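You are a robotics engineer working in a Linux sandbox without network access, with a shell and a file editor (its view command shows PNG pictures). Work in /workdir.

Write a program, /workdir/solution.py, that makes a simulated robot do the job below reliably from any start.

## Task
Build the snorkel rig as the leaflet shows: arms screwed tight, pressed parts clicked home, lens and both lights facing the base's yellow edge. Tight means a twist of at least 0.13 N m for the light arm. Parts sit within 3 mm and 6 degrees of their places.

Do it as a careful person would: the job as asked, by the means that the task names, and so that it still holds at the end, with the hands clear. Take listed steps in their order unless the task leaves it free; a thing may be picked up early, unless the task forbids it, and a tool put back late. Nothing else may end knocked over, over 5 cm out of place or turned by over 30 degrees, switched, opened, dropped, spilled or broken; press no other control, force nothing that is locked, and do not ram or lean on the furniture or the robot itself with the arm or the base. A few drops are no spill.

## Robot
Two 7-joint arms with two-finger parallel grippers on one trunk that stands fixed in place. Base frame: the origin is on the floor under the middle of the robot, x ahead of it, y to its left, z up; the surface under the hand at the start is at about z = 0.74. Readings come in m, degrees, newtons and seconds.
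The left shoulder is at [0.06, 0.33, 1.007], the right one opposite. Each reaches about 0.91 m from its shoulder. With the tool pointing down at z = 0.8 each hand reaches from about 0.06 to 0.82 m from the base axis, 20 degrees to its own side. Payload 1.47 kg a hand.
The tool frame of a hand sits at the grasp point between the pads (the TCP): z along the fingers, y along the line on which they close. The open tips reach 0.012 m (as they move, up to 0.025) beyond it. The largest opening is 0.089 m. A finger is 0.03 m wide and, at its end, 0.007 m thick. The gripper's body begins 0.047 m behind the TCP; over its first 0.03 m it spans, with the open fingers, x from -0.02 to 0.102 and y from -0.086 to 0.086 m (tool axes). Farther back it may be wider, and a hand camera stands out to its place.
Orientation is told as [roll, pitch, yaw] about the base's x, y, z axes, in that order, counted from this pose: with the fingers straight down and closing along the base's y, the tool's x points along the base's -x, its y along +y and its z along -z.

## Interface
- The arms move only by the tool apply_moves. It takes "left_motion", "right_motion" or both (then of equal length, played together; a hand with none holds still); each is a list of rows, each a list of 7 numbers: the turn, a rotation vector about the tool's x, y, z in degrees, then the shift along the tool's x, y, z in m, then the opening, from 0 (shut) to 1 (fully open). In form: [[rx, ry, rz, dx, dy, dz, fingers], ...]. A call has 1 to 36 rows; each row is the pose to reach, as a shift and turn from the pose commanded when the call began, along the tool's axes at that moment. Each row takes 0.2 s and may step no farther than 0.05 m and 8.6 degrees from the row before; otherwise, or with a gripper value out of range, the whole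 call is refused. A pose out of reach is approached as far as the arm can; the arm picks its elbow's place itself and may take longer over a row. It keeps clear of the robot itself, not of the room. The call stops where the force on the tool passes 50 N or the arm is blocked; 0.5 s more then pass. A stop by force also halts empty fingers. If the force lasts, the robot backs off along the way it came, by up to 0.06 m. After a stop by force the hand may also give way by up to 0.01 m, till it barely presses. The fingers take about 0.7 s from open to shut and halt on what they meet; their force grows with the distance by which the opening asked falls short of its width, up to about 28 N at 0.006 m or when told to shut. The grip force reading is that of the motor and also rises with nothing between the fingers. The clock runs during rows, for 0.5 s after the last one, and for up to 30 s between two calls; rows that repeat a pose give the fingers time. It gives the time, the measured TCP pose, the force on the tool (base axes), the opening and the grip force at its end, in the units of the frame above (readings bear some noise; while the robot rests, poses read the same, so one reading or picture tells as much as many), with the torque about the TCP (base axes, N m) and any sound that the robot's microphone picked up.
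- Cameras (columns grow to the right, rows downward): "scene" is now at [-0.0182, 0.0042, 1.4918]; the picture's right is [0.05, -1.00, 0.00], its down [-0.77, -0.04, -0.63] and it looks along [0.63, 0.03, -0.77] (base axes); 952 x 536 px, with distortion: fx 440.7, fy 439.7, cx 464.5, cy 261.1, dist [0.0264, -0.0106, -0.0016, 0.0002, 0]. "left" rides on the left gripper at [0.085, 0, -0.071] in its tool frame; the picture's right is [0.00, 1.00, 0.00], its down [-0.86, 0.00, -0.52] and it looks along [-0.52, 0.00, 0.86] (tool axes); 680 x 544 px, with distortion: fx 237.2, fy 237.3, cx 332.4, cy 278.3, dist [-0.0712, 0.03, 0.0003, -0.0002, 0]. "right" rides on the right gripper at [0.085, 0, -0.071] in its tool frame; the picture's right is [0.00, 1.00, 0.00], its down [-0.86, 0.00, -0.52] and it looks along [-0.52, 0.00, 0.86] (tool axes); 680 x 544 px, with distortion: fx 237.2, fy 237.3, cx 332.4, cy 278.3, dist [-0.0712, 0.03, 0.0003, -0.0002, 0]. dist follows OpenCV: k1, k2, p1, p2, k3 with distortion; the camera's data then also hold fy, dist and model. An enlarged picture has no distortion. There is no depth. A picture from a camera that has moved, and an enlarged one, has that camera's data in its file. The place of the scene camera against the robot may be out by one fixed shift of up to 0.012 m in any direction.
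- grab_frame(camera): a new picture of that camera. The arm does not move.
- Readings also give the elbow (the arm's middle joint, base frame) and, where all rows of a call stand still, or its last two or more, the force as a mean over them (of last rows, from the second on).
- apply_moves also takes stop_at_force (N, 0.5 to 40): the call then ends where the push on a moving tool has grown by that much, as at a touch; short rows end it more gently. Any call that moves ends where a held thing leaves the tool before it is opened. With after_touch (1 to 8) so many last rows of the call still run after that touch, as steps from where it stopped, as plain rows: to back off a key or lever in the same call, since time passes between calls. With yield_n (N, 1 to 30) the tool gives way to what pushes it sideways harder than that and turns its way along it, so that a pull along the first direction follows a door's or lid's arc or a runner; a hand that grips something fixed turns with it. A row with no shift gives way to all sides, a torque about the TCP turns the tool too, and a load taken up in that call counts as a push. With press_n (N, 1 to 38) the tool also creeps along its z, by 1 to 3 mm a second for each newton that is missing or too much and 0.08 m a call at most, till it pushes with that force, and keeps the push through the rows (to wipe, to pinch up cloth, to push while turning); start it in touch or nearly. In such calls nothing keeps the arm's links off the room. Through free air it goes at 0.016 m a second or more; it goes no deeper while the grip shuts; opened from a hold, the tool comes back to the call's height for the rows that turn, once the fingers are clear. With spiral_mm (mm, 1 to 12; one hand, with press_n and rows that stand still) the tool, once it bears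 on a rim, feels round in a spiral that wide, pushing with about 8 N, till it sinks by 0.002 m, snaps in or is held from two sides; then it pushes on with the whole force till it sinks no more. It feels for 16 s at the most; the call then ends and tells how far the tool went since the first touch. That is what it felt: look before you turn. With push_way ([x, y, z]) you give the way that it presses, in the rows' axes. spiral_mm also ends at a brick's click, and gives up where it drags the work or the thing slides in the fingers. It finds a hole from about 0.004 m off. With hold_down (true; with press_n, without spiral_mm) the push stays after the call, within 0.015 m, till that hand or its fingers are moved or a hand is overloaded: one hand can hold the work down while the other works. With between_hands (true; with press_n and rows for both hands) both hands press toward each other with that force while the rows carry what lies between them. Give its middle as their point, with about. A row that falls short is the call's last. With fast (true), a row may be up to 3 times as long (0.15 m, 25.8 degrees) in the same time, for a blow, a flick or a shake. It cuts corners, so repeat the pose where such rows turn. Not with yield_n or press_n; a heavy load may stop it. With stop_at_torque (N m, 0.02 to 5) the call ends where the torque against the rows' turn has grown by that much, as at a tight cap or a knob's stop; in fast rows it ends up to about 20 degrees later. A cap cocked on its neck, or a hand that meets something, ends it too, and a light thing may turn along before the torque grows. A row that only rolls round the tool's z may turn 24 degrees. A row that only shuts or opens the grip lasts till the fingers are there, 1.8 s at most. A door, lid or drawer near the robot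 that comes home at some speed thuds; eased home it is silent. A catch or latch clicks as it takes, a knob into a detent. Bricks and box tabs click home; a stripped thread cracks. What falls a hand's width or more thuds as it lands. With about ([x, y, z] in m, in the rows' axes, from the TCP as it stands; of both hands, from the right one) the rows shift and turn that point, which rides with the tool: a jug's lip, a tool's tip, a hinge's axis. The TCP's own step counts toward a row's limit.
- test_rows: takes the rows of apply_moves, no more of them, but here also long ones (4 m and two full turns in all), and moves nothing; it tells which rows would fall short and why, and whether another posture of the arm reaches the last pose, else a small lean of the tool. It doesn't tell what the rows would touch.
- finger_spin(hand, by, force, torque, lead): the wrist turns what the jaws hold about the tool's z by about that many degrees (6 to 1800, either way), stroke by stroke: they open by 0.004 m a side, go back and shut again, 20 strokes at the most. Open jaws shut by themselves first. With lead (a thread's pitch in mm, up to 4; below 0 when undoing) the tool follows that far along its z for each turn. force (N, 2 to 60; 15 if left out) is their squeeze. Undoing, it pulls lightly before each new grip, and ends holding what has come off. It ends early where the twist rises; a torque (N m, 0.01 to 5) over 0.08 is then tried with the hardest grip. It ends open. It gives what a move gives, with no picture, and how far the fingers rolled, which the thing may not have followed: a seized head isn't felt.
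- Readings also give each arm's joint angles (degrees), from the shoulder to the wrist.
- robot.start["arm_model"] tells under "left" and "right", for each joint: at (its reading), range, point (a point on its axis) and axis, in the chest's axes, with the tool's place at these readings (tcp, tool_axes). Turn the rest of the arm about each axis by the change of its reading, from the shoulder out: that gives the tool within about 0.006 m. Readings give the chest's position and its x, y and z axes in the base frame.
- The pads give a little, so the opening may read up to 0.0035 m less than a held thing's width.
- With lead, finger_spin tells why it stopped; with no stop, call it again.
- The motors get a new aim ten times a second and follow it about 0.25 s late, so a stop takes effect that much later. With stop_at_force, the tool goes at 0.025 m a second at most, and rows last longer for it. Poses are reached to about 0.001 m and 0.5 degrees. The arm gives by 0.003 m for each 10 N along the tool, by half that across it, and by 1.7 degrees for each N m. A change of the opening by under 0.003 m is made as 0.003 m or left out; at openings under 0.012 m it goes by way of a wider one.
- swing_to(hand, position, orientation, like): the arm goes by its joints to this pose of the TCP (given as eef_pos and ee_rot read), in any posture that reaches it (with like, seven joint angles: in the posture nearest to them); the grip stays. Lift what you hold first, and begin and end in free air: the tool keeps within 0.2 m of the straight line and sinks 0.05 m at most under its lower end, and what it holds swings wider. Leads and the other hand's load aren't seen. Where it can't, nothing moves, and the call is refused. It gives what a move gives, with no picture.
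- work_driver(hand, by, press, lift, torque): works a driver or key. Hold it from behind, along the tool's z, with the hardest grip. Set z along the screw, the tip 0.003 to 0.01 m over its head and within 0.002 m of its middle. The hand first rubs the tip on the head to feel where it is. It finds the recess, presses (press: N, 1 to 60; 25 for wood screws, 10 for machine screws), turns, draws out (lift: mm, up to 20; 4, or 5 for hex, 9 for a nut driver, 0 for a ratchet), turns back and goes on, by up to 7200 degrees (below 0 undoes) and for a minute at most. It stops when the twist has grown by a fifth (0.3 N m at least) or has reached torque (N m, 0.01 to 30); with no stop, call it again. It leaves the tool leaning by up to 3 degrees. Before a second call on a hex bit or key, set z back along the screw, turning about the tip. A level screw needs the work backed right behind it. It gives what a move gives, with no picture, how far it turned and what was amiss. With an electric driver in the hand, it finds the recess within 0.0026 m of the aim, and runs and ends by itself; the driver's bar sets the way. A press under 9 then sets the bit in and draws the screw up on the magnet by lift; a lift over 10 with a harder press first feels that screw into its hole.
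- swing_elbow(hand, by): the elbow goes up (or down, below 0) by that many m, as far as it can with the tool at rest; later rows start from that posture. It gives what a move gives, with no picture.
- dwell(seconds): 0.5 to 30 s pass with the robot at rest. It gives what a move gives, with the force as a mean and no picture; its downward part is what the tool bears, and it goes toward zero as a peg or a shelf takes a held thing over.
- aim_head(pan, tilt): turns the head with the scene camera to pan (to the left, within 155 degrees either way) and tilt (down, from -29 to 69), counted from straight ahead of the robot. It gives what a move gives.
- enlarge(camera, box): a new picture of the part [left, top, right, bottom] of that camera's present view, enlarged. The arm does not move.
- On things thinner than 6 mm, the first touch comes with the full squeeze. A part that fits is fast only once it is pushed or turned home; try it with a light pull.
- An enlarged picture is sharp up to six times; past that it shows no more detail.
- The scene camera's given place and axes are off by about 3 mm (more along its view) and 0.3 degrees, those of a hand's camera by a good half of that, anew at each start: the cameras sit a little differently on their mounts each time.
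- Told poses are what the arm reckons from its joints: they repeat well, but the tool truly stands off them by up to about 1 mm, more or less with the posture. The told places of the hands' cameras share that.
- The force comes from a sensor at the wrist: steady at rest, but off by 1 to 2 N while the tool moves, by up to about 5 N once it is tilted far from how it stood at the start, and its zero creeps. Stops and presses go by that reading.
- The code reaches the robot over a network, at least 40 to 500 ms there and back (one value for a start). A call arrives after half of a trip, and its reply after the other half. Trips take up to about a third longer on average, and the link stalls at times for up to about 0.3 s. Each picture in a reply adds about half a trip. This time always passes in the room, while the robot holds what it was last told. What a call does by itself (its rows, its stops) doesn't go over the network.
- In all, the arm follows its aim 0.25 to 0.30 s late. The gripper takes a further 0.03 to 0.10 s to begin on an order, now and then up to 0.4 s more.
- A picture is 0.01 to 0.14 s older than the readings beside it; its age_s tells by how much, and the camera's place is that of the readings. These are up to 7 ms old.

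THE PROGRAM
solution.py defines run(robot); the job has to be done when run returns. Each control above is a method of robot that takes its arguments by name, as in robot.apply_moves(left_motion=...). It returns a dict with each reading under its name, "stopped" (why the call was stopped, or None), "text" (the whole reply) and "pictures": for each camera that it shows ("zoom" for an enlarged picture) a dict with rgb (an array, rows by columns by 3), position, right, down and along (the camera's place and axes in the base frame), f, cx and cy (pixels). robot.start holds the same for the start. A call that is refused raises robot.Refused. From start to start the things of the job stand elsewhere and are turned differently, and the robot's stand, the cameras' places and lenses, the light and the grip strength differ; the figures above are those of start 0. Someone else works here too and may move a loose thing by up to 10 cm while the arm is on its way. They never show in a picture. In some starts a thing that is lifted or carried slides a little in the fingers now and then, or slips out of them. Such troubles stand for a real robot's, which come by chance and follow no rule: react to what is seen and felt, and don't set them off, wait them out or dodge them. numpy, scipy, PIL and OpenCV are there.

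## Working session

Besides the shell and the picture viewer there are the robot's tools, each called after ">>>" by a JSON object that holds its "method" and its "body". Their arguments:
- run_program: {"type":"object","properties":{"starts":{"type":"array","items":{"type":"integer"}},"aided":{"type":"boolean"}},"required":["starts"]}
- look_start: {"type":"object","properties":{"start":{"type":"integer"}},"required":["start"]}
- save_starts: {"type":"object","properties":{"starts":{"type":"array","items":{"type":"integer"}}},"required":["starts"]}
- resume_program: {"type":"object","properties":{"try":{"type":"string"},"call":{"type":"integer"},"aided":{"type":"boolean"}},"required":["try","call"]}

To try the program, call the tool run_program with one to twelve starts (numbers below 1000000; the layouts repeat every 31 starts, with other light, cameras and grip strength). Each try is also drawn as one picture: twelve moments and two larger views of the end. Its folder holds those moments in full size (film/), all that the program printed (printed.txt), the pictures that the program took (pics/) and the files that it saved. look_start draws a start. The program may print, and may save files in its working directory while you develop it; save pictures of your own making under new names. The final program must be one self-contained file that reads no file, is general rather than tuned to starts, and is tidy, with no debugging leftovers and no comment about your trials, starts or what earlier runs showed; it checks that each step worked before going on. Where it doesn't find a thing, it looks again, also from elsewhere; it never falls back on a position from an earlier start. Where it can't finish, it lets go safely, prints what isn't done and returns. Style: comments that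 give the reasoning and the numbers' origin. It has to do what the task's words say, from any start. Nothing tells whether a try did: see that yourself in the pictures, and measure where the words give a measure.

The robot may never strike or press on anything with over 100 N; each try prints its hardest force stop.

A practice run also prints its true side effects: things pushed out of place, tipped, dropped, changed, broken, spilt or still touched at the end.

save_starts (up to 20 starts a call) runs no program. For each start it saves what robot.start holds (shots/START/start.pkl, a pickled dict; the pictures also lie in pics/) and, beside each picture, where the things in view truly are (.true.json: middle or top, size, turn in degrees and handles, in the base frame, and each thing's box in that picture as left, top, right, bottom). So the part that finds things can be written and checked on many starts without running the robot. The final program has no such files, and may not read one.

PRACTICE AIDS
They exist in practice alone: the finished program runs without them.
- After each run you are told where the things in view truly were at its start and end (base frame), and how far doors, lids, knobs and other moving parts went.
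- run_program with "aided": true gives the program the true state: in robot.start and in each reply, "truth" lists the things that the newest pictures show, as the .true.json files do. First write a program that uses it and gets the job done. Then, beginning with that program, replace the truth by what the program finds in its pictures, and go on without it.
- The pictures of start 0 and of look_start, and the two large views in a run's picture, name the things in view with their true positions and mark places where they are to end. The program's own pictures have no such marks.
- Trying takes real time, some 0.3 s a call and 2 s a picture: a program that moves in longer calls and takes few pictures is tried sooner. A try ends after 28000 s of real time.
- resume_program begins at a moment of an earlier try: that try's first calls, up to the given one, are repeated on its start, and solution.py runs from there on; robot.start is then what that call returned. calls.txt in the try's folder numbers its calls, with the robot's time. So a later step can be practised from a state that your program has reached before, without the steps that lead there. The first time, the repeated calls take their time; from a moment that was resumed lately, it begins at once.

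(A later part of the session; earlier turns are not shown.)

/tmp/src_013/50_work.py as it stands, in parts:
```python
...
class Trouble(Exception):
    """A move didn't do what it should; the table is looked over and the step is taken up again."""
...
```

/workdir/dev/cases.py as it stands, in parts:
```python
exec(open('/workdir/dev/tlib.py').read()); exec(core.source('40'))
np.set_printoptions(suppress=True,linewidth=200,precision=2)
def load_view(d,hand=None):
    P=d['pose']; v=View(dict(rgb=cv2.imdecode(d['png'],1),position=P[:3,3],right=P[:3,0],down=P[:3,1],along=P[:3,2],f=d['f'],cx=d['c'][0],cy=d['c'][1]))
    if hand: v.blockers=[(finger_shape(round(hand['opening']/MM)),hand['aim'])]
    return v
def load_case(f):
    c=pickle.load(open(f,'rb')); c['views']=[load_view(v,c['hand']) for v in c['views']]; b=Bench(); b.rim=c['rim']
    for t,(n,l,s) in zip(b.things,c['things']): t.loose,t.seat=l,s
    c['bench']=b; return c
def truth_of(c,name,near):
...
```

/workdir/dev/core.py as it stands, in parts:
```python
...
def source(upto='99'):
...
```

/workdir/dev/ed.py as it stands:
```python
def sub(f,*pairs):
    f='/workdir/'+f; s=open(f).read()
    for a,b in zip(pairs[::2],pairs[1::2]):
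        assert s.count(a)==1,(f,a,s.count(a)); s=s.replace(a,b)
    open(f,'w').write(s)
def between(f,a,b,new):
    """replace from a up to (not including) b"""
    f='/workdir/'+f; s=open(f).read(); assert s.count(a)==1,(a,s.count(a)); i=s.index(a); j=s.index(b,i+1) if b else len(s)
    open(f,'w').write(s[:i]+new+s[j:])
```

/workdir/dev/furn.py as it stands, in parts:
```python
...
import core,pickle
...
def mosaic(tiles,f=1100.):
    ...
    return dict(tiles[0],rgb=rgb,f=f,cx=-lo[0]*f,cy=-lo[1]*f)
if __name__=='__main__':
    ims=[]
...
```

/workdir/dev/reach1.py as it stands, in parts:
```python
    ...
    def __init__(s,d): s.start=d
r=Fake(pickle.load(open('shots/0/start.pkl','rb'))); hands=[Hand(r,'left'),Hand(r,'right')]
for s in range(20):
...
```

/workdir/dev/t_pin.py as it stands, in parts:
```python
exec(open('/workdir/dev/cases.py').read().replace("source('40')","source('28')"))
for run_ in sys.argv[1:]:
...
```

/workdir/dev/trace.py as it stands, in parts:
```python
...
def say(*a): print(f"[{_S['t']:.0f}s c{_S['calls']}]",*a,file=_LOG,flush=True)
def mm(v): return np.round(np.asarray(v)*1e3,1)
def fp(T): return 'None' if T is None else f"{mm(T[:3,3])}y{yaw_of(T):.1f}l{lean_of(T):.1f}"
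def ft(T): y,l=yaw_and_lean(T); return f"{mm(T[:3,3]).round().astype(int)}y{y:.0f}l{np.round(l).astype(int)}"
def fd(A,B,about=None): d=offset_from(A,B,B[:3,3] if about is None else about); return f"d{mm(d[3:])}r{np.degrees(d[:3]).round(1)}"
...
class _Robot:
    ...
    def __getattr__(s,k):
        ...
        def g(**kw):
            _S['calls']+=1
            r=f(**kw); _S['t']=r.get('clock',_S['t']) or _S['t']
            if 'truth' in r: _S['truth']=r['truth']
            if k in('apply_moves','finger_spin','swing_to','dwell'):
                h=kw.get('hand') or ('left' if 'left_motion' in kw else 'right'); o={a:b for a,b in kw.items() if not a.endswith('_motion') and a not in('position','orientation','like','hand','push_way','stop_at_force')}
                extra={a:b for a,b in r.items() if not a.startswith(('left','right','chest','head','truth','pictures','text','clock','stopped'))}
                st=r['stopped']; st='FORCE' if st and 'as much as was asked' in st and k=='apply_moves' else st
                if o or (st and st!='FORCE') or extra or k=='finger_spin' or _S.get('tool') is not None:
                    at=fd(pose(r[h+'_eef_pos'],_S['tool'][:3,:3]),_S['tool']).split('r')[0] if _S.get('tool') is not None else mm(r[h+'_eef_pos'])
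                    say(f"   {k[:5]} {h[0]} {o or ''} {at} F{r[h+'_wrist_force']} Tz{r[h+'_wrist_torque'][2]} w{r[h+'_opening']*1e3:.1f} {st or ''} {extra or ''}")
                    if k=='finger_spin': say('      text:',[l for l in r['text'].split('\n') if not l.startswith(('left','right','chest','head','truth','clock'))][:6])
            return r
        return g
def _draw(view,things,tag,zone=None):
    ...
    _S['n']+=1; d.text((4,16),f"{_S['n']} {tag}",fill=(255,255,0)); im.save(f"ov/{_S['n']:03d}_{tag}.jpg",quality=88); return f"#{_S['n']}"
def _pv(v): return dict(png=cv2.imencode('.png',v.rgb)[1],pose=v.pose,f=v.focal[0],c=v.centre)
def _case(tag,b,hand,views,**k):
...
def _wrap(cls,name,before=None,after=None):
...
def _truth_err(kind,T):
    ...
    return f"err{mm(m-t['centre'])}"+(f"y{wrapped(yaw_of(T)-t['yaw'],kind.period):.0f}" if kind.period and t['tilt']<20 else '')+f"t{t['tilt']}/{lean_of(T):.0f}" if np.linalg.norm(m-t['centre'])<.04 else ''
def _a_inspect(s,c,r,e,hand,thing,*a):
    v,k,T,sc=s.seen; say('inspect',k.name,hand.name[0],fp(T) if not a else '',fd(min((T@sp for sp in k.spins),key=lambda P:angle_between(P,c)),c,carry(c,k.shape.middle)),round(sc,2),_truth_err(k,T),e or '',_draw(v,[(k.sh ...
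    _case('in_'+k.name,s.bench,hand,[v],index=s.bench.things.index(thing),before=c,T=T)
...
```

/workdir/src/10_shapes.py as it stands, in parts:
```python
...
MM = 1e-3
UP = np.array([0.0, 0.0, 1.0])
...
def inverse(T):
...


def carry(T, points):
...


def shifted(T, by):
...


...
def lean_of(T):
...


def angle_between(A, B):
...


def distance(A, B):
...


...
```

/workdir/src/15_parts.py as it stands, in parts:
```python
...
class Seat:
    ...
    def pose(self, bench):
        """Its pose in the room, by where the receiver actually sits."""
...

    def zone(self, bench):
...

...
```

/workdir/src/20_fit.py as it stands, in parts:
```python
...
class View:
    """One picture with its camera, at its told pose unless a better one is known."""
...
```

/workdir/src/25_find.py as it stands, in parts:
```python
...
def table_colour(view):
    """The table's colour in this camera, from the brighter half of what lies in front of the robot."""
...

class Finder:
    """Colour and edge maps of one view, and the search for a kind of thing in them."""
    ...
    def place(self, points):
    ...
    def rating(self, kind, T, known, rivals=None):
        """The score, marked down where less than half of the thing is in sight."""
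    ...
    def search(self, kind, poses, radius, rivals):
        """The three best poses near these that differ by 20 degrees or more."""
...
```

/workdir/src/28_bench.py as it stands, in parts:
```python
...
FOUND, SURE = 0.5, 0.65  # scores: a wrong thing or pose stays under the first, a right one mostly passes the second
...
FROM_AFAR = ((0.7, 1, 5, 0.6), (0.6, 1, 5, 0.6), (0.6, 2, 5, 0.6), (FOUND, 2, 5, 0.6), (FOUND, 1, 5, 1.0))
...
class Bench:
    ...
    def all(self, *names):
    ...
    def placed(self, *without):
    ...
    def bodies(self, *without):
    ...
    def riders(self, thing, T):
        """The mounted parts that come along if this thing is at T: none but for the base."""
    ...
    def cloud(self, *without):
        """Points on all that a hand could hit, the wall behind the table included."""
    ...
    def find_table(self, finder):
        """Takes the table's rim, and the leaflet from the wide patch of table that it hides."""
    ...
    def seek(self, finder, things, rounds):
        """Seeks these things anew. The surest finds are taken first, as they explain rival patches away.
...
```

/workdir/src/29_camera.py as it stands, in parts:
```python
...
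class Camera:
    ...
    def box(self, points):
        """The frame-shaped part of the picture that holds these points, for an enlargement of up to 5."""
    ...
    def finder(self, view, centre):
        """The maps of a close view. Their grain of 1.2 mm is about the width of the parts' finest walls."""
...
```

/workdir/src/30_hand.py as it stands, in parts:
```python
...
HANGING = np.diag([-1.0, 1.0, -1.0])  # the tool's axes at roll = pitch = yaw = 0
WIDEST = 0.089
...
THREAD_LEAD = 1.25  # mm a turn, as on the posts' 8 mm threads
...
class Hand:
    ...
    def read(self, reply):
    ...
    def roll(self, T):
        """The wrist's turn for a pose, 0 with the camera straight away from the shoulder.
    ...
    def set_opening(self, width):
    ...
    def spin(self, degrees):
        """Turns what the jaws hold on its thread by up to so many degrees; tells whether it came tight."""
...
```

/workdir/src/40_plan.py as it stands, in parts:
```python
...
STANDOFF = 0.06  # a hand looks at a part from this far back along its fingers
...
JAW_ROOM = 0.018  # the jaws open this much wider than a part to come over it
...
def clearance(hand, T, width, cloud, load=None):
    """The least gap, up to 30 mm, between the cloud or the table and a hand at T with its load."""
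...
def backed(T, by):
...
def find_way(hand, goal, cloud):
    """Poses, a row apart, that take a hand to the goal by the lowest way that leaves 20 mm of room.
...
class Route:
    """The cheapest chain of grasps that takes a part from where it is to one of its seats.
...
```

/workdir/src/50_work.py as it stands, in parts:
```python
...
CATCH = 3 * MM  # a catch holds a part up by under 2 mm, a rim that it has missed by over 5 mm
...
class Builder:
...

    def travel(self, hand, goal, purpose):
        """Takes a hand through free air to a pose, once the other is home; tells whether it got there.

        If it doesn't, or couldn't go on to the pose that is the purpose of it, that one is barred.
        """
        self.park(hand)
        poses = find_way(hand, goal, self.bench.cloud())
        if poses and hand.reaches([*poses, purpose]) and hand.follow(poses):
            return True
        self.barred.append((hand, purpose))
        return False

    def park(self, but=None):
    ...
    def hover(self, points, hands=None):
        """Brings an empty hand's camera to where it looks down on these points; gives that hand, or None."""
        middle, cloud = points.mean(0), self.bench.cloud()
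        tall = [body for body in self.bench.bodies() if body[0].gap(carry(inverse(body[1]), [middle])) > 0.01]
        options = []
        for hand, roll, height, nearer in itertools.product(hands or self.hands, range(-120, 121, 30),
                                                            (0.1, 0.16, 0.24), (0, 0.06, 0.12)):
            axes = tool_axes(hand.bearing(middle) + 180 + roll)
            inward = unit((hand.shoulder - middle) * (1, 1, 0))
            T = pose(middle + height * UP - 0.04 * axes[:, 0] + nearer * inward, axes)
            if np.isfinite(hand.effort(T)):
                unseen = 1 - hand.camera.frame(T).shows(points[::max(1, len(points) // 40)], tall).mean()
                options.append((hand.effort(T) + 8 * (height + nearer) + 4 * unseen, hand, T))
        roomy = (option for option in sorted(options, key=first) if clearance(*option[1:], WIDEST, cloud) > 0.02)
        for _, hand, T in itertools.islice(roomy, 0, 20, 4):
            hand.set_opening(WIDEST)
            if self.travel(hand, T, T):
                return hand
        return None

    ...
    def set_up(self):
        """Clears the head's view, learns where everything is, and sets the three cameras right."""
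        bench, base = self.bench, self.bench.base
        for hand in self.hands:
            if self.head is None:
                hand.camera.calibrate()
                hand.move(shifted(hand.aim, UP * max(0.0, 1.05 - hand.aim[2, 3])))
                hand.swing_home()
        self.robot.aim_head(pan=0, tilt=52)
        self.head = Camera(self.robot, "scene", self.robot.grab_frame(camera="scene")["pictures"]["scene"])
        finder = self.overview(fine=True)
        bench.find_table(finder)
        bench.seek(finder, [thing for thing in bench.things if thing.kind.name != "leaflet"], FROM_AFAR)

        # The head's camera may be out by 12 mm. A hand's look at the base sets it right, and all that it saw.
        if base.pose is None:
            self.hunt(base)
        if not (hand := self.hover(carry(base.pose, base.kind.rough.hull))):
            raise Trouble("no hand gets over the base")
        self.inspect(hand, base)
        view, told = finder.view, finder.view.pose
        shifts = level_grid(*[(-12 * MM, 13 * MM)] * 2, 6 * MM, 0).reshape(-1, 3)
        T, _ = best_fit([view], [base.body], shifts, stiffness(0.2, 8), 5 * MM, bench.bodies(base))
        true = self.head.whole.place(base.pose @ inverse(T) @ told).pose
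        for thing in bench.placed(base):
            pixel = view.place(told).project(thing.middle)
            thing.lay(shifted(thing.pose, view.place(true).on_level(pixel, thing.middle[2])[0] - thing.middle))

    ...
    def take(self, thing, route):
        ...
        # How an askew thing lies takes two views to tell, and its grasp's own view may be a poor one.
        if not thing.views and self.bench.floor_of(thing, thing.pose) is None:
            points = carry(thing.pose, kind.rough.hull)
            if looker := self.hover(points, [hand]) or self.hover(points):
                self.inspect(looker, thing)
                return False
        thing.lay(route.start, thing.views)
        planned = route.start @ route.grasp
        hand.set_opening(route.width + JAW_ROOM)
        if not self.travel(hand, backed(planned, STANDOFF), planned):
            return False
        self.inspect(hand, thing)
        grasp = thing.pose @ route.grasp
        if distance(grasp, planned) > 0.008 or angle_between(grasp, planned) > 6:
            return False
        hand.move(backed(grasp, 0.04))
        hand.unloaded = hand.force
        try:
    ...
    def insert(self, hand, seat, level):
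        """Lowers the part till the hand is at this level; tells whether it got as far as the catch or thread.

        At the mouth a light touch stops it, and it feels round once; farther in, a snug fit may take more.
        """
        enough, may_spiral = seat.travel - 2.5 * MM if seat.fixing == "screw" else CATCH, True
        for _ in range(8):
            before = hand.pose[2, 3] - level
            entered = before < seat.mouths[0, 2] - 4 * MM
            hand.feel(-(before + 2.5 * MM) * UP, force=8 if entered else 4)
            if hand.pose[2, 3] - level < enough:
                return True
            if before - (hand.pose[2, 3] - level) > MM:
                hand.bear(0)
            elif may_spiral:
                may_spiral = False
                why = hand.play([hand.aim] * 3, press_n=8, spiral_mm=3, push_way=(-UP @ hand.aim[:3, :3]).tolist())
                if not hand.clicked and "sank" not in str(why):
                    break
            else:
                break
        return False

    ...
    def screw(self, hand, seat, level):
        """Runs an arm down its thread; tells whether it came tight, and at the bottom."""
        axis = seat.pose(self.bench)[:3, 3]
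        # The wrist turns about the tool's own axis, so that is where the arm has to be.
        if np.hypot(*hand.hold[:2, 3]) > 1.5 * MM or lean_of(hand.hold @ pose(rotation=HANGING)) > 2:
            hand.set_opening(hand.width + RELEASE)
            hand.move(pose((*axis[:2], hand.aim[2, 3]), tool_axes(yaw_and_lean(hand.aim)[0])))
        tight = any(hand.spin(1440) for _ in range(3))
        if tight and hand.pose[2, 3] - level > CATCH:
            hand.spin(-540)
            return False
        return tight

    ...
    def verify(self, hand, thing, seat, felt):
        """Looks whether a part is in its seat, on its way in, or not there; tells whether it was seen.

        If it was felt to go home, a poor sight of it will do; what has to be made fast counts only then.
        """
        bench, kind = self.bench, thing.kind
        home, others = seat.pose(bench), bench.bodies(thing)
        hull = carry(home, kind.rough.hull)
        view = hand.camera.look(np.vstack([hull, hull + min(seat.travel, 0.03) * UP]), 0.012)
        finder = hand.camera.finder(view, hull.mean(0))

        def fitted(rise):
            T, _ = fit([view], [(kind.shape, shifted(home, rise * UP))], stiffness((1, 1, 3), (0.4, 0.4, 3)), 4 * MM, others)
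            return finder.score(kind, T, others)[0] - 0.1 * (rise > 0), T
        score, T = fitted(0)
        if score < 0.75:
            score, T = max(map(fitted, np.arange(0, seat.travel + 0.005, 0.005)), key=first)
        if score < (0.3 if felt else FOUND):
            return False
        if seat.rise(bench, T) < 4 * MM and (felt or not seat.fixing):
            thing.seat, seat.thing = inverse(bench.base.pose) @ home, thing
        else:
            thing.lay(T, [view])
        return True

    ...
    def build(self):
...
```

```bash
cd /workdir; cat > /tmp/e3.py <<'EOF'
exec(open('/workdir/dev/ed.py').read())
f='src/50_work.py'
sub(f,
'''    def travel(self, hand, goal, purpose):''','''    def travel(self, hand, goal, purpose, opening=None):''',
'''        self.park(hand)
        poses = find_way(hand, goal, self.bench.cloud())
''','''        cloud = self.bench.cloud()
        cramped = opening and opening > hand.opening + MM and clearance(hand, hand.aim, opening, cloud) < 3 * MM
        self.park(None if cramped else hand)
        if opening:
            hand.set_opening(opening)
        poses = find_way(hand, goal, cloud)
''',
'''            hand.set_opening(WIDEST)
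            if self.travel(hand, T, T):''','''            if self.travel(hand, T, T, WIDEST):''',
'''        hand.set_opening(route.width + JAW_ROOM)
        if not self.travel(hand, backed(planned, STANDOFF), planned):''','''        if not self.travel(hand, backed(planned, STANDOFF), planned, route.width + JAW_ROOM):''',
'''                if not hand.clicked and "sank" not in str(why):''','''                if re.search("slid|drag", str(why)):''',
'''        tight = any(hand.spin(1440) for _ in range(3))
        if tight and hand.pose[2, 3] - level > CATCH:
''','''        start = hand.pose[2, 3]
        tight = any(hand.spin(1440) for _ in range(3))
        # The thread takes three turns. Tight within the first, it has started askew.
        if tight and start - level > CATCH and start - hand.pose[2, 3] < THREAD_LEAD * MM:
''',
'''        if score < (0.3 if felt else FOUND):
            return False
        if seat.rise(bench, T) < 4 * MM and (felt or not seat.fixing):
''','''        if score < (0.25 if felt else FOUND):
            return False
        rise = (T - home)[2, 3] if felt else seat.rise(bench, T)
        if felt if seat.fixing else rise < 4 * MM:
''')
EOF
python3 /tmp/e3.py
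python3 - <<'EOF'
s=open('/workdir/dev/trace.py').read()
i=s.index("def _a_inspect")
s=s[:i]+'''_sc=Finder.score
def _score(s,kind,T,*a):
    r=_sc(s,kind,T,*a); _S['sc'].append((r[0],T,s.view,r[1])); return r
Finder.score=_score; _S['sc']=[]
_fit=fit
def fit(views,things,known,reach=3*MM,others=(),prior=None,zone=None):
    r=_fit(views,things,known,reach,others,prior,zone); _S['fit']=(views,things,prior,r); _S['mets'].append(r[1]); return r
_S['mets']=[]
def _reset(x=None): _S['sc']=[]; _S['mets']=[]; return x
def _a_pin(s,c,r,e,finder,thing,radius):
    k,T=thing.kind,thing.pose; h=_S['hand']
    say('LOW inspect' if r<.62 else 'inspect',k.name,h.name[0],fp(T) if radius>.02 else '',fd(T,c,carry(c,k.shape.middle)),round(r,2),f'n{len(thing.views)}',_truth_err(k,T),_draw(finder.view,[(k.shape,T)],'in_'+k.name))
    _case('in_'+k.name,s,h,[finder.view],index=s.things.index(thing),before=c,T=T)
def _a_hold(s,c,r,e,hand,*a):
    k=hand.held.kind; T=hand.aim@hand.hold; sc=[x[0] for x in _S['sc']]; vs=_S['fit'][0]
    say('SLID hold' if r else 'hold',k.name,f'w{hand.opening*1e3:.1f}',fd(hand.hold,c,np.array([0,0,.019])),np.round([sc[0],max(sc[1:])] if len(sc)>1 else sc,2),_truth_err(k,T),e or '',_draw(vs[0],[(k.shape,T)],'hold_'+k.name))
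    _case('hold_'+k.name,s.bench,hand,vs,before=c)
def _a_rig(s,c,r,e,vs,others):
    b=s.bench; m=_S['mets']; say('LOW rig' if max(m)<.5 else 'rig',fd(b.base.pose,c),f'met{max(m):.2f}/{len(m)}',_truth_err(b.base.kind,b.base.pose),e or '',_draw(vs[0],[b.base.body,*b.riders(b.base,b.base.pose),*others],'rig')); _S['wide']=vs
def _a_sight(s,c,r,e,hand,seat):
    if e: return
    vs,th,nom,(T,met)=_S['fit']; rc=seat.receiver.thing if seat.receiver else s.bench.base
    say('LOW mouth' if met<.45 else 'mouth',rc.kind.name,fd(T,nom,seat.zone(s.bench)[0].mean(0)),f'met{met:.2f}',*[_draw(v,[(rc.kind.shape,T),(hand.held.kind.shape,hand.aim@hand.hold)]+s.bench.bodies(rc),'mouth_'+seat.kind.name) for v in vs])
    _case('sight_'+seat.kind.name,s.bench,hand,_S['wide'],zone=seat.zone(s.bench),receiver=s.bench.things.index(rc))
def _a_verify(s,c,r,e,hand,thing,seat,felt=False):
    k=thing.kind; sc,T,v,ins=_S['sc'][0]
    if thing.loose is not None: T=thing.loose
    say('verify' if seat.thing and sc>.5 else 'LOW verify',k.name,'seated' if seat.thing else 'loose' if thing.loose is not None else 'absent',fd(inverse(s.bench.base.pose)@T,seat.place,carry(seat.place,k.shape.middle)),np.round([sc,max(x[0] for x in _S['sc']),ins],2),_truth_err(k,T),e or '',_draw(v,[(k.shape,T)],'ver_'+k.name))
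    _case('ver_'+k.name,s.bench,hand,[v],index=s.bench.things.index(thing),T=T)
def _a_route(s,c,r,e,bench,hands,thing,seat,holder=None,*a):
    L=_S.get('links')
    if holder and s.found and len(L)==1: return
    say('route' if s.found and len(L)==2 and seat else 'ROUTE',thing.kind.name,'held' if holder else '',f'{_tm.process_time()-c:.1f}s',' '.join(f"{hands[h].name[0]}{lean_of(s.poses[p]@s.tools[g]@pose(rotation=HANGING)):.0f}({s.cost[p,h,g]:.1f})d{1e3*s.firmness[g]:.0f}w{s.widths[g]*1e3:.0f}" for p,h,g in L) if s.found else 'NONE')
def _a_seek(s,c,r,e,finder,things,rounds):
    if not things or _S.get('pin'): return
    out=[]
    for t,b in zip(things,c[1]):
        sc=finder.rating(t.kind,t.pose,s.bodies(t)) if t.pose is not None else 0
        if len(things)<8 or sc<.65: out.append(f"{t.kind.name}:{sc:.2f}"+('' if len(things)>=8 or t.pose is None else ' kept' if t.pose is b else f' {fp(t.pose)}'+('' if b is None else f' moved{distance(b,t.pose)*1e3:.0f}')+' '+_truth_err(t.kind,t.pose)))
    say('SEEK','far' if rounds is FROM_AFAR else 'near',f'{_tm.process_time()-c[0]:.0f}s',*out,_draw(finder.view,s.bodies(),'survey'))
    _case('survey',s,None,[finder.view],missing=[s.things.index(t) for t in things])
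def _tool(T): _S['tool']=T
def _set(k,v): _S[k]=v
_wrap(Builder,'inspect',lambda s,h,*a:_set('hand',h))
_wrap(Bench,'pin_down',lambda s,f,t,*a:(_set('pin',1),_reset(t.pose))[1],lambda *a:(_set('pin',0),_a_pin(*a)))
_wrap(Builder,'measure_hold',lambda s,h,*a:_reset(h.hold),_a_hold)
_wrap(Builder,'locate_rig',lambda s,*a:_reset(s.bench.base.pose),_a_rig)
_wrap(Builder,'sight',None,_a_sight)
_wrap(Builder,'verify',lambda *a:_reset(),_a_verify)
_wrap(Builder,'drive',lambda s,h,seat,level:_tool(pose((*h.aim[:2,3],level),h.aim[:3,:3])),lambda s,c,r,e,*a:(_tool(None),r is False and say('STUCK')))
_wrap(Builder,'let_go',lambda *a:_tool(None))
_wrap(Builder,'hunt',lambda s,t,*a:say('HUNT',t.kind.name))
_wrap(Builder,'fill',lambda s,seat:say('=====',seat.kind.name,mm(seat.place[:3,3]),f'cpu{_tm.process_time():.0f}'),lambda s,c,r,e,seat:(_tool(None),e and say('TROUBLE',e)))
_wrap(Builder,'travel',lambda s,*a:_S['t'],lambda s,c,r,e,h,goal,*a:say('go' if r else 'NOGO',h.name[0],ft(goal),f"{_S['t']-c:.0f}s",'' if r else f"q{h.joints.round().astype(int)} at {ft(h.pose)} {e or ''}"))
_wrap(Hand,'reaches',None,lambda s,c,r,e,*a:r or say('UNREACH',_S.get('text','')[:300]))
_wrap(Hand,'follow',None,lambda s,c,r,e,poses:r is False and say('SHORT',s.name[0],ft(s.pose),'for',ft(poses[-1]),s.joints.round().astype(int)))
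_wrap(Hand,'swing_home',lambda s:(s.joints,_S['t']),lambda s,c,r,e:say('swing',s.name[0],c[0].round().astype(int),s.joints.round().astype(int),f"{_S['t']-c[1]:.0f}s",e or ''))
_wrap(Builder,'set_up',None,lambda s,c,r,e:say('set up',e or '',*[t.kind.name+_truth_err(t.kind,t.pose)[3:].split(']')[0] for t in s.bench.placed() if _truth_err(t.kind,t.pose)]))
_wrap(Route,'chain',None,lambda s,c,r,e,*a:_set('links',r))
_wrap(Route,'__init__',lambda *a:_tm.process_time(),_a_route)
_wrap(Bench,'seek',lambda s,f,things,*a:(_tm.process_time(),[t.pose for t in things]),_a_seek)
_wrap(HandCamera,'calibrate',lambda s:s.on_tool,lambda s,c,r,e,*a:say('mount',s.name,fd(s.on_tool,c),round(r,2)))
_run=run
def run(robot):
    try: _run(_Robot(robot))
    except Exception: say('EXC',_tb.format_exc()); print('EXC',_tb.format_exc()[-200:])
    say('END',f'cpu{_tm.process_time():.0f}')
'''
s=s.replace("r=f(**kw); _S['t']","""
            try: r=f(**kw)
            except s._r.Refused as x: say('REFUSED',k,str(x)[:200]); raise
            _S['text']=r.get('text',''); _S['t']""").replace("            _S['calls']+=1\n            \n","            _S['calls']+=1\n")
s=s.replace("""                    if k=='finger_spin': say('      text:',[l for l in r['text'].split('\\n') if not l.startswith(('left','right','chest','head','truth','clock'))][:6])\n""","")
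s=s.replace("f=v.focal[0],c=v.centre","f=v.focal[1],c=v.centre")
open('/workdir/dev/trace.py','w').write(s)
EOF
sed -n 12,30p dev/trace.py; dev/mk
cat > dev/t_mock.py <<'EOF'
# kinematic mock: no real vision; runs the Builder on a surveyed bench to catch planning and Python bugs
exec(open('/workdir/dev/cases.py').read().replace("source('40')","source('99')"))
from furn import mosaic
import os
def load(f_):
    if 'cases' in f_: return load_case(f_)['bench']
    d=pickle.load(open(f_,'rb')); c=f_+'.bench2'; b=Bench()
    if not os.path.exists(c):
        v=View(mosaic(d['tiles']) if 'tiles' in d else d['pic']); f=Finder(v,table_colour(v),np.array([.6,0,.74])); b.find_table(f); b.seek(f,[t for t in b.things if t.pose is None],FROM_AFAR)
        pickle.dump((b.rim,[t.loose for t in b.things]),open(c,'wb'))
    b.rim,L=pickle.load(open(c,'rb'))
    for t,l in zip(b.things,L): t.loose=l
    return b
class Mock:
    class Refused(Exception): pass
    def __init__(s):
        s.start=pickle.load(open('shots/0/start.pkl','rb')); s.r=dict(s.start); s.t=0; s.aim={}
        for h in('left','right'): s.aim[h]=pose(s.r[h+'_eef_pos'],HANGING)
    def rep(s,**k):
        for h,T in s.aim.items():
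            s.r[h+'_eef_pos']=T[:3,3]; s.r[h+'_ee_rot']=Rotation.from_matrix(T[:3,:3]@HANGING).as_euler('xyz',degrees=True)
        s.r['stopped']=None; s.r['text']='twist'; return dict(s.r,heard='snap',**k)
    def test_rows(s,**k):
        assert all(len(v)<=36 for v in k.values()); return dict(text='every row is in reach')
    def apply_moves(s,**k):
        for h in('left','right'):
            rows=k.get(h+'_motion')
            if rows:
                A=s.aim[h]; prev=A; assert len(rows)<=36
                for r in rows:
                    T=A@pose(r[3:6],Rotation.from_rotvec(r[:3],degrees=True).as_matrix())
                    assert distance(T,prev)<=.05 and angle_between(T,prev)<=8.6,(distance(T,prev),angle_between(T,prev)); prev=T; s.t+=.2
                s.aim[h]=T; s.r[h+'_opening']=max(r[6]*.089,s.width if r[6]==0 else 0); s.t+=.8
                hd=B.hands[h=='right']; j=list(s.r[h+'_joint angles']); j[6]=hd.side*hd.roll(T); s.r[h+'_joint angles']=j
        return s.rep()
    def swing_to(s,hand,position,orientation,like=None):
        s.aim[hand]=pose(position,Rotation.from_euler('xyz',orientation,degrees=True).as_matrix()@HANGING); s.r[hand+'_joint angles']=like; return s.rep()
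    def finger_spin(s,hand,**k): s.aim[hand]=shifted(s.aim[hand],-.003*UP); return s.rep(stopped='torque')
    def aim_head(s,**k): return s.rep()
    def dwell(s,**k): return s.rep()
    def grab_frame(s,camera): return s.start
    def enlarge(s,camera,box):
        p=s.start['pictures'][camera]; assert 0<=box[0]<box[2]<=p['rgb'].shape[1] and 0<=box[1]<box[3]<=p['rgb'].shape[0],box
        k=170/(box[2]-box[0]); s.t+=.5
        return dict(pictures=dict(zoom=dict(p,dist=None,rgb=np.full((136,170,3),100,np.uint8),f=p['f']*k,fy=p['f']*k,cx=(p['cx']-box[0])*k,cy=(p['cy']-box[1])*k)))
_ri=Route.__init__; _ch=Route.chain
def ch(s,*a): s.links=_ch(s,*a); return s.links
def ri(s,*a,**k):
    t=time.time(); _ri(s,*a,**k); 
    if s.found: R.width=s.width
    txt=' '.join(f"{s.hands[h].name[0]}{lean_of(s.poses[p]@s.tools[g]@pose(rotation=HANGING)):.0f}({s.cost[p,h,g]:.1f})d{1e3*s.firmness[g]:.0f}w{s.widths[g]*1e3:.0f}" for p,h,g in s.links) if s.found else 'NONE'
    if V and (len(a)<5 or not s.found) or not s.found or len(a)<5 and (a[3] is None or len(s.links)>2+2*(s.kind.name=='light') or time.time()-t>8): print('  route',s.kind.name,f'{time.time()-t:.1f}s',txt,flush=True)
Route.__init__=ri; Route.chain=ch
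_tr=Builder.travel
def tr(s,h,goal,*a):
    r=_tr(s,h,goal,*a)
    if not r: print('  NOGO',h.name,goal[:3,3],h.held and h.held.kind.name)
    return r
Builder.travel=tr
_ti=Trouble.__init__
Trouble.__init__=lambda s,*a:(print('  trouble',*a),_ti(s,*a))[1]
V='-v' in sys.argv
benches=[(a,load(a)) for a in sys.argv[1:] if a[0]!='-']
def fit(views,things,*a,**k): return things[0][1],0.8
def best_fit(views,things,*a,**k): return things[0][1],0.8
Finder.score=lambda *a:(0.9,1.0); Finder.search=lambda *a,**k:[]; Bench.find_table=lambda *a:None; Bench.seek=lambda *a:None; Bench.review=lambda *a:[]
if __name__=='__main__':
  for f_,b in benches:
    R=Mock(); B=Builder(R); B.bench=b; t0=time.time()
    B.build(); print(f_,'robot time',round(R.t),'cpu',round(time.time()-t0),'seated',sum(t.seat is not None for t in B.bench.things),flush=True)
EOF
python3 dev/t_mock.py runs/007_start{0,3,4}/survey.pkl > /tmp/a.txt 2>&1 & python3 dev/t_mock.py runs/007_start{7,9,15}/survey.pkl > /tmp/b.txt 2>&1; wait; cat /tmp/a.txt /tmp/b.txt
```

```text
class _Robot:
    def __init__(s,r): s._r=r
    def __getattr__(s,k):
        f=getattr(s._r,k)
        if k in('start','Refused'): return f
        def g(**kw):
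            _S['calls']+=1
            try: r=f(**kw)
            except s._r.Refused as x: say('REFUSED',k,str(x)[:200]); raise
            _S['text']=r.get('text',''); _S['t']=r.get('clock',_S['t']) or _S['t']
            if 'truth' in r: _S['truth']=r['truth']
            if k in('apply_moves','finger_spin','swing_to','dwell'):
                h=kw.get('hand') or ('left' if 'left_motion' in kw else 'right'); o={a:b for a,b in kw.items() if not a.endswith('_motion') and a not in('position','orientation','like','hand','push_way','stop_at_force')}
                extra={a:b for a,b in r.items() if not a.startswith(('left','right','chest','head','truth','pictures','text','clock','stopped'))}
                st=r['stopped']; st='FORCE' if st and 'as much as was asked' in st and k=='apply_moves' else st
                if o or (st and st!='FORCE') or extra or k=='finger_spin' or _S.get('tool') is not None:
                    at=fd(pose(r[h+'_eef_pos'],_S['tool'][:3,:3]),_S['tool']).split('r')[0] if _S.get('tool') is not None else mm(r[h+'_eef_pos'])
                    say(f"   {k[:5]} {h[0]} {o or ''} {at} F{r[h+'_wrist_force']} Tz{r[h+'_wrist_torque'][2]} w{r[h+'_opening']*1e3:.1f} {st or ''} {extra or ''}")
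            return r
  route bar 5.7s l14(4.1)d3w10 l30(4.0)d3w10 l0(2.3)d6w28 l0(1.5)d6w28
  route bar 5.6s l14(4.1)d3w10 l30(4.0)d3w10 l0(2.3)d6w28 l0(1.5)d6w28
The snorkel rig is built.
runs/007_start0/survey.pkl robot time 661 cpu 43 seated 17
  route bar 5.1s r34(4.4)d3w10 r30(4.0)d3w10 l0(2.2)d6w28 l0(1.5)d6w28
  route bar 4.8s r34(4.4)d3w10 r30(4.0)d3w10 l0(2.2)d6w28 l0(1.5)d6w28
  route arm 0.1s l20(0.5)d42w16 l20(0.4)d42w16 l0(0.2)d42w16 l0(0.2)d42w16
  route arm 0.1s l20(0.4)d42w16 l20(0.4)d42w16 l0(0.2)d42w16 l0(0.2)d42w16
  route float 0.2s l50(3.1)d12w46 l50(1.9)d12w46 l0(0.3)d30w46 l0(0.3)d30w46
The snorkel rig is built.
runs/007_start3/survey.pkl robot time 771 cpu 38 seated 17
  route bar 6.5s r13(3.3)d3w10 r10(3.3)d3w10 r0(2.3)d6w28 r0(1.5)d6w28
  route bar 6.5s r13(3.3)d3w10 r10(3.3)d3w10 r0(2.3)d6w28 r0(1.5)d6w28
  route arm 0.1s l0(0.2)d42w16 l0(0.2)d42w16 r0(0.2)d42w16 r0(0.2)d42w16
The snorkel rig is built.
runs/007_start4/survey.pkl robot time 712 cpu 48 seated 17
  route arm 0.1s l10(0.5)d42w16 l10(0.2)d42w16 l0(0.2)d42w16 l0(0.3)d42w16
  route arm 0.1s l20(0.4)d42w16 l20(0.4)d42w16 l0(0.2)d42w16 l0(0.3)d42w16
  route float 0.1s NONE
  route float 0.1s r20(1.0)d30w46 r20(0.5)d30w46 l0(0.3)d30w46 l0(0.4)d30w46
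  route float 0.1s NONE
  route float 0.1s NONE
  trouble no grasp takes the float home
  route float 0.1s NONE
  trouble no grasp takes the float home
  route float 0.1s NONE
  trouble no grasp takes the float home
  route float 0.1s NONE
  trouble no grasp takes the float home
  route float 0.1s NONE
  trouble no grasp takes the float home
  route float 0.1s NONE
  trouble no grasp takes the float home
  route float 0.1s NONE
  trouble no grasp takes the float home
  route float 0.1s NONE
  trouble no grasp takes the float home
Stopped: no grasp takes the float home. Not mounted: float, level, light, light
runs/007_start7/survey.pkl robot time 565 cpu 19 seated 13
  route arm 0.1s l10(0.3)d42w16 l10(0.2)d42w16 r0(0.2)d42w16 r0(0.2)d42w16
  route float 0.4s r40(2.2)d16w46 r40(1.3)d16w46 r0(0.3)d30w46 r0(0.3)d30w46
The snorkel rig is built.
runs/007_start9/survey.pkl robot time 670 cpu 19 seated 17
  route arm 0.1s l10(0.3)d42w16 l10(0.2)d42w16 r0(0.2)d42w16 r0(0.2)d42w16
The snorkel rig is built.
runs/007_start15/survey.pkl robot time 687 cpu 26 seated 17
```

```bash
cd /workdir && ls && wc -l src/*.py && ls dev runs
```

```text
dev
pics
runs
shots
solution.py
src
start0
    10 src/00_head.py
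   238 src/10_shapes.py
   328 src/15_parts.py
   185 src/20_fit.py
   157 src/25_find.py
   232 src/28_bench.py
    83 src/29_camera.py
   210 src/30_hand.py
   204 src/40_plan.py
   512 src/50_work.py
  2159 total
dev:
bund2.py
bundle.py
cases.py
col.pkl
col2.py
colplot.py
colstat.py
core.py
ed.py
exp1.py
exp2.py
exp3.py
exp_common.py
fit1.pkl
fit1.py
fit2.pkl
fit2.py
fit3.py
fit4.py
fitfinger.py
furn.py
lg
lib0.py
mk
mkexp.py
models.py
mont.py
names.py
ortho.py
ov.py
pmodels.py
reach0.py
reach1.py
t_cal.py
t_dbg.py
t_find.py
t_mock.py
t_pin.py
t_plan.py
t_seek.py
t_survey.py
tlib.py
trace.py
x_grip.py

runs:
002_start1
003_start1
005_start1
006_start1
007_start0
007_start15
007_start3
007_start4
007_start7
007_start9
008_start13
009_start1
009_start4
010_start1
010_start4
011_start1
012_start1
013_start0
013_start1
013_start2
013_start4
013_start5
013_start6
014_start4
014_start5
```

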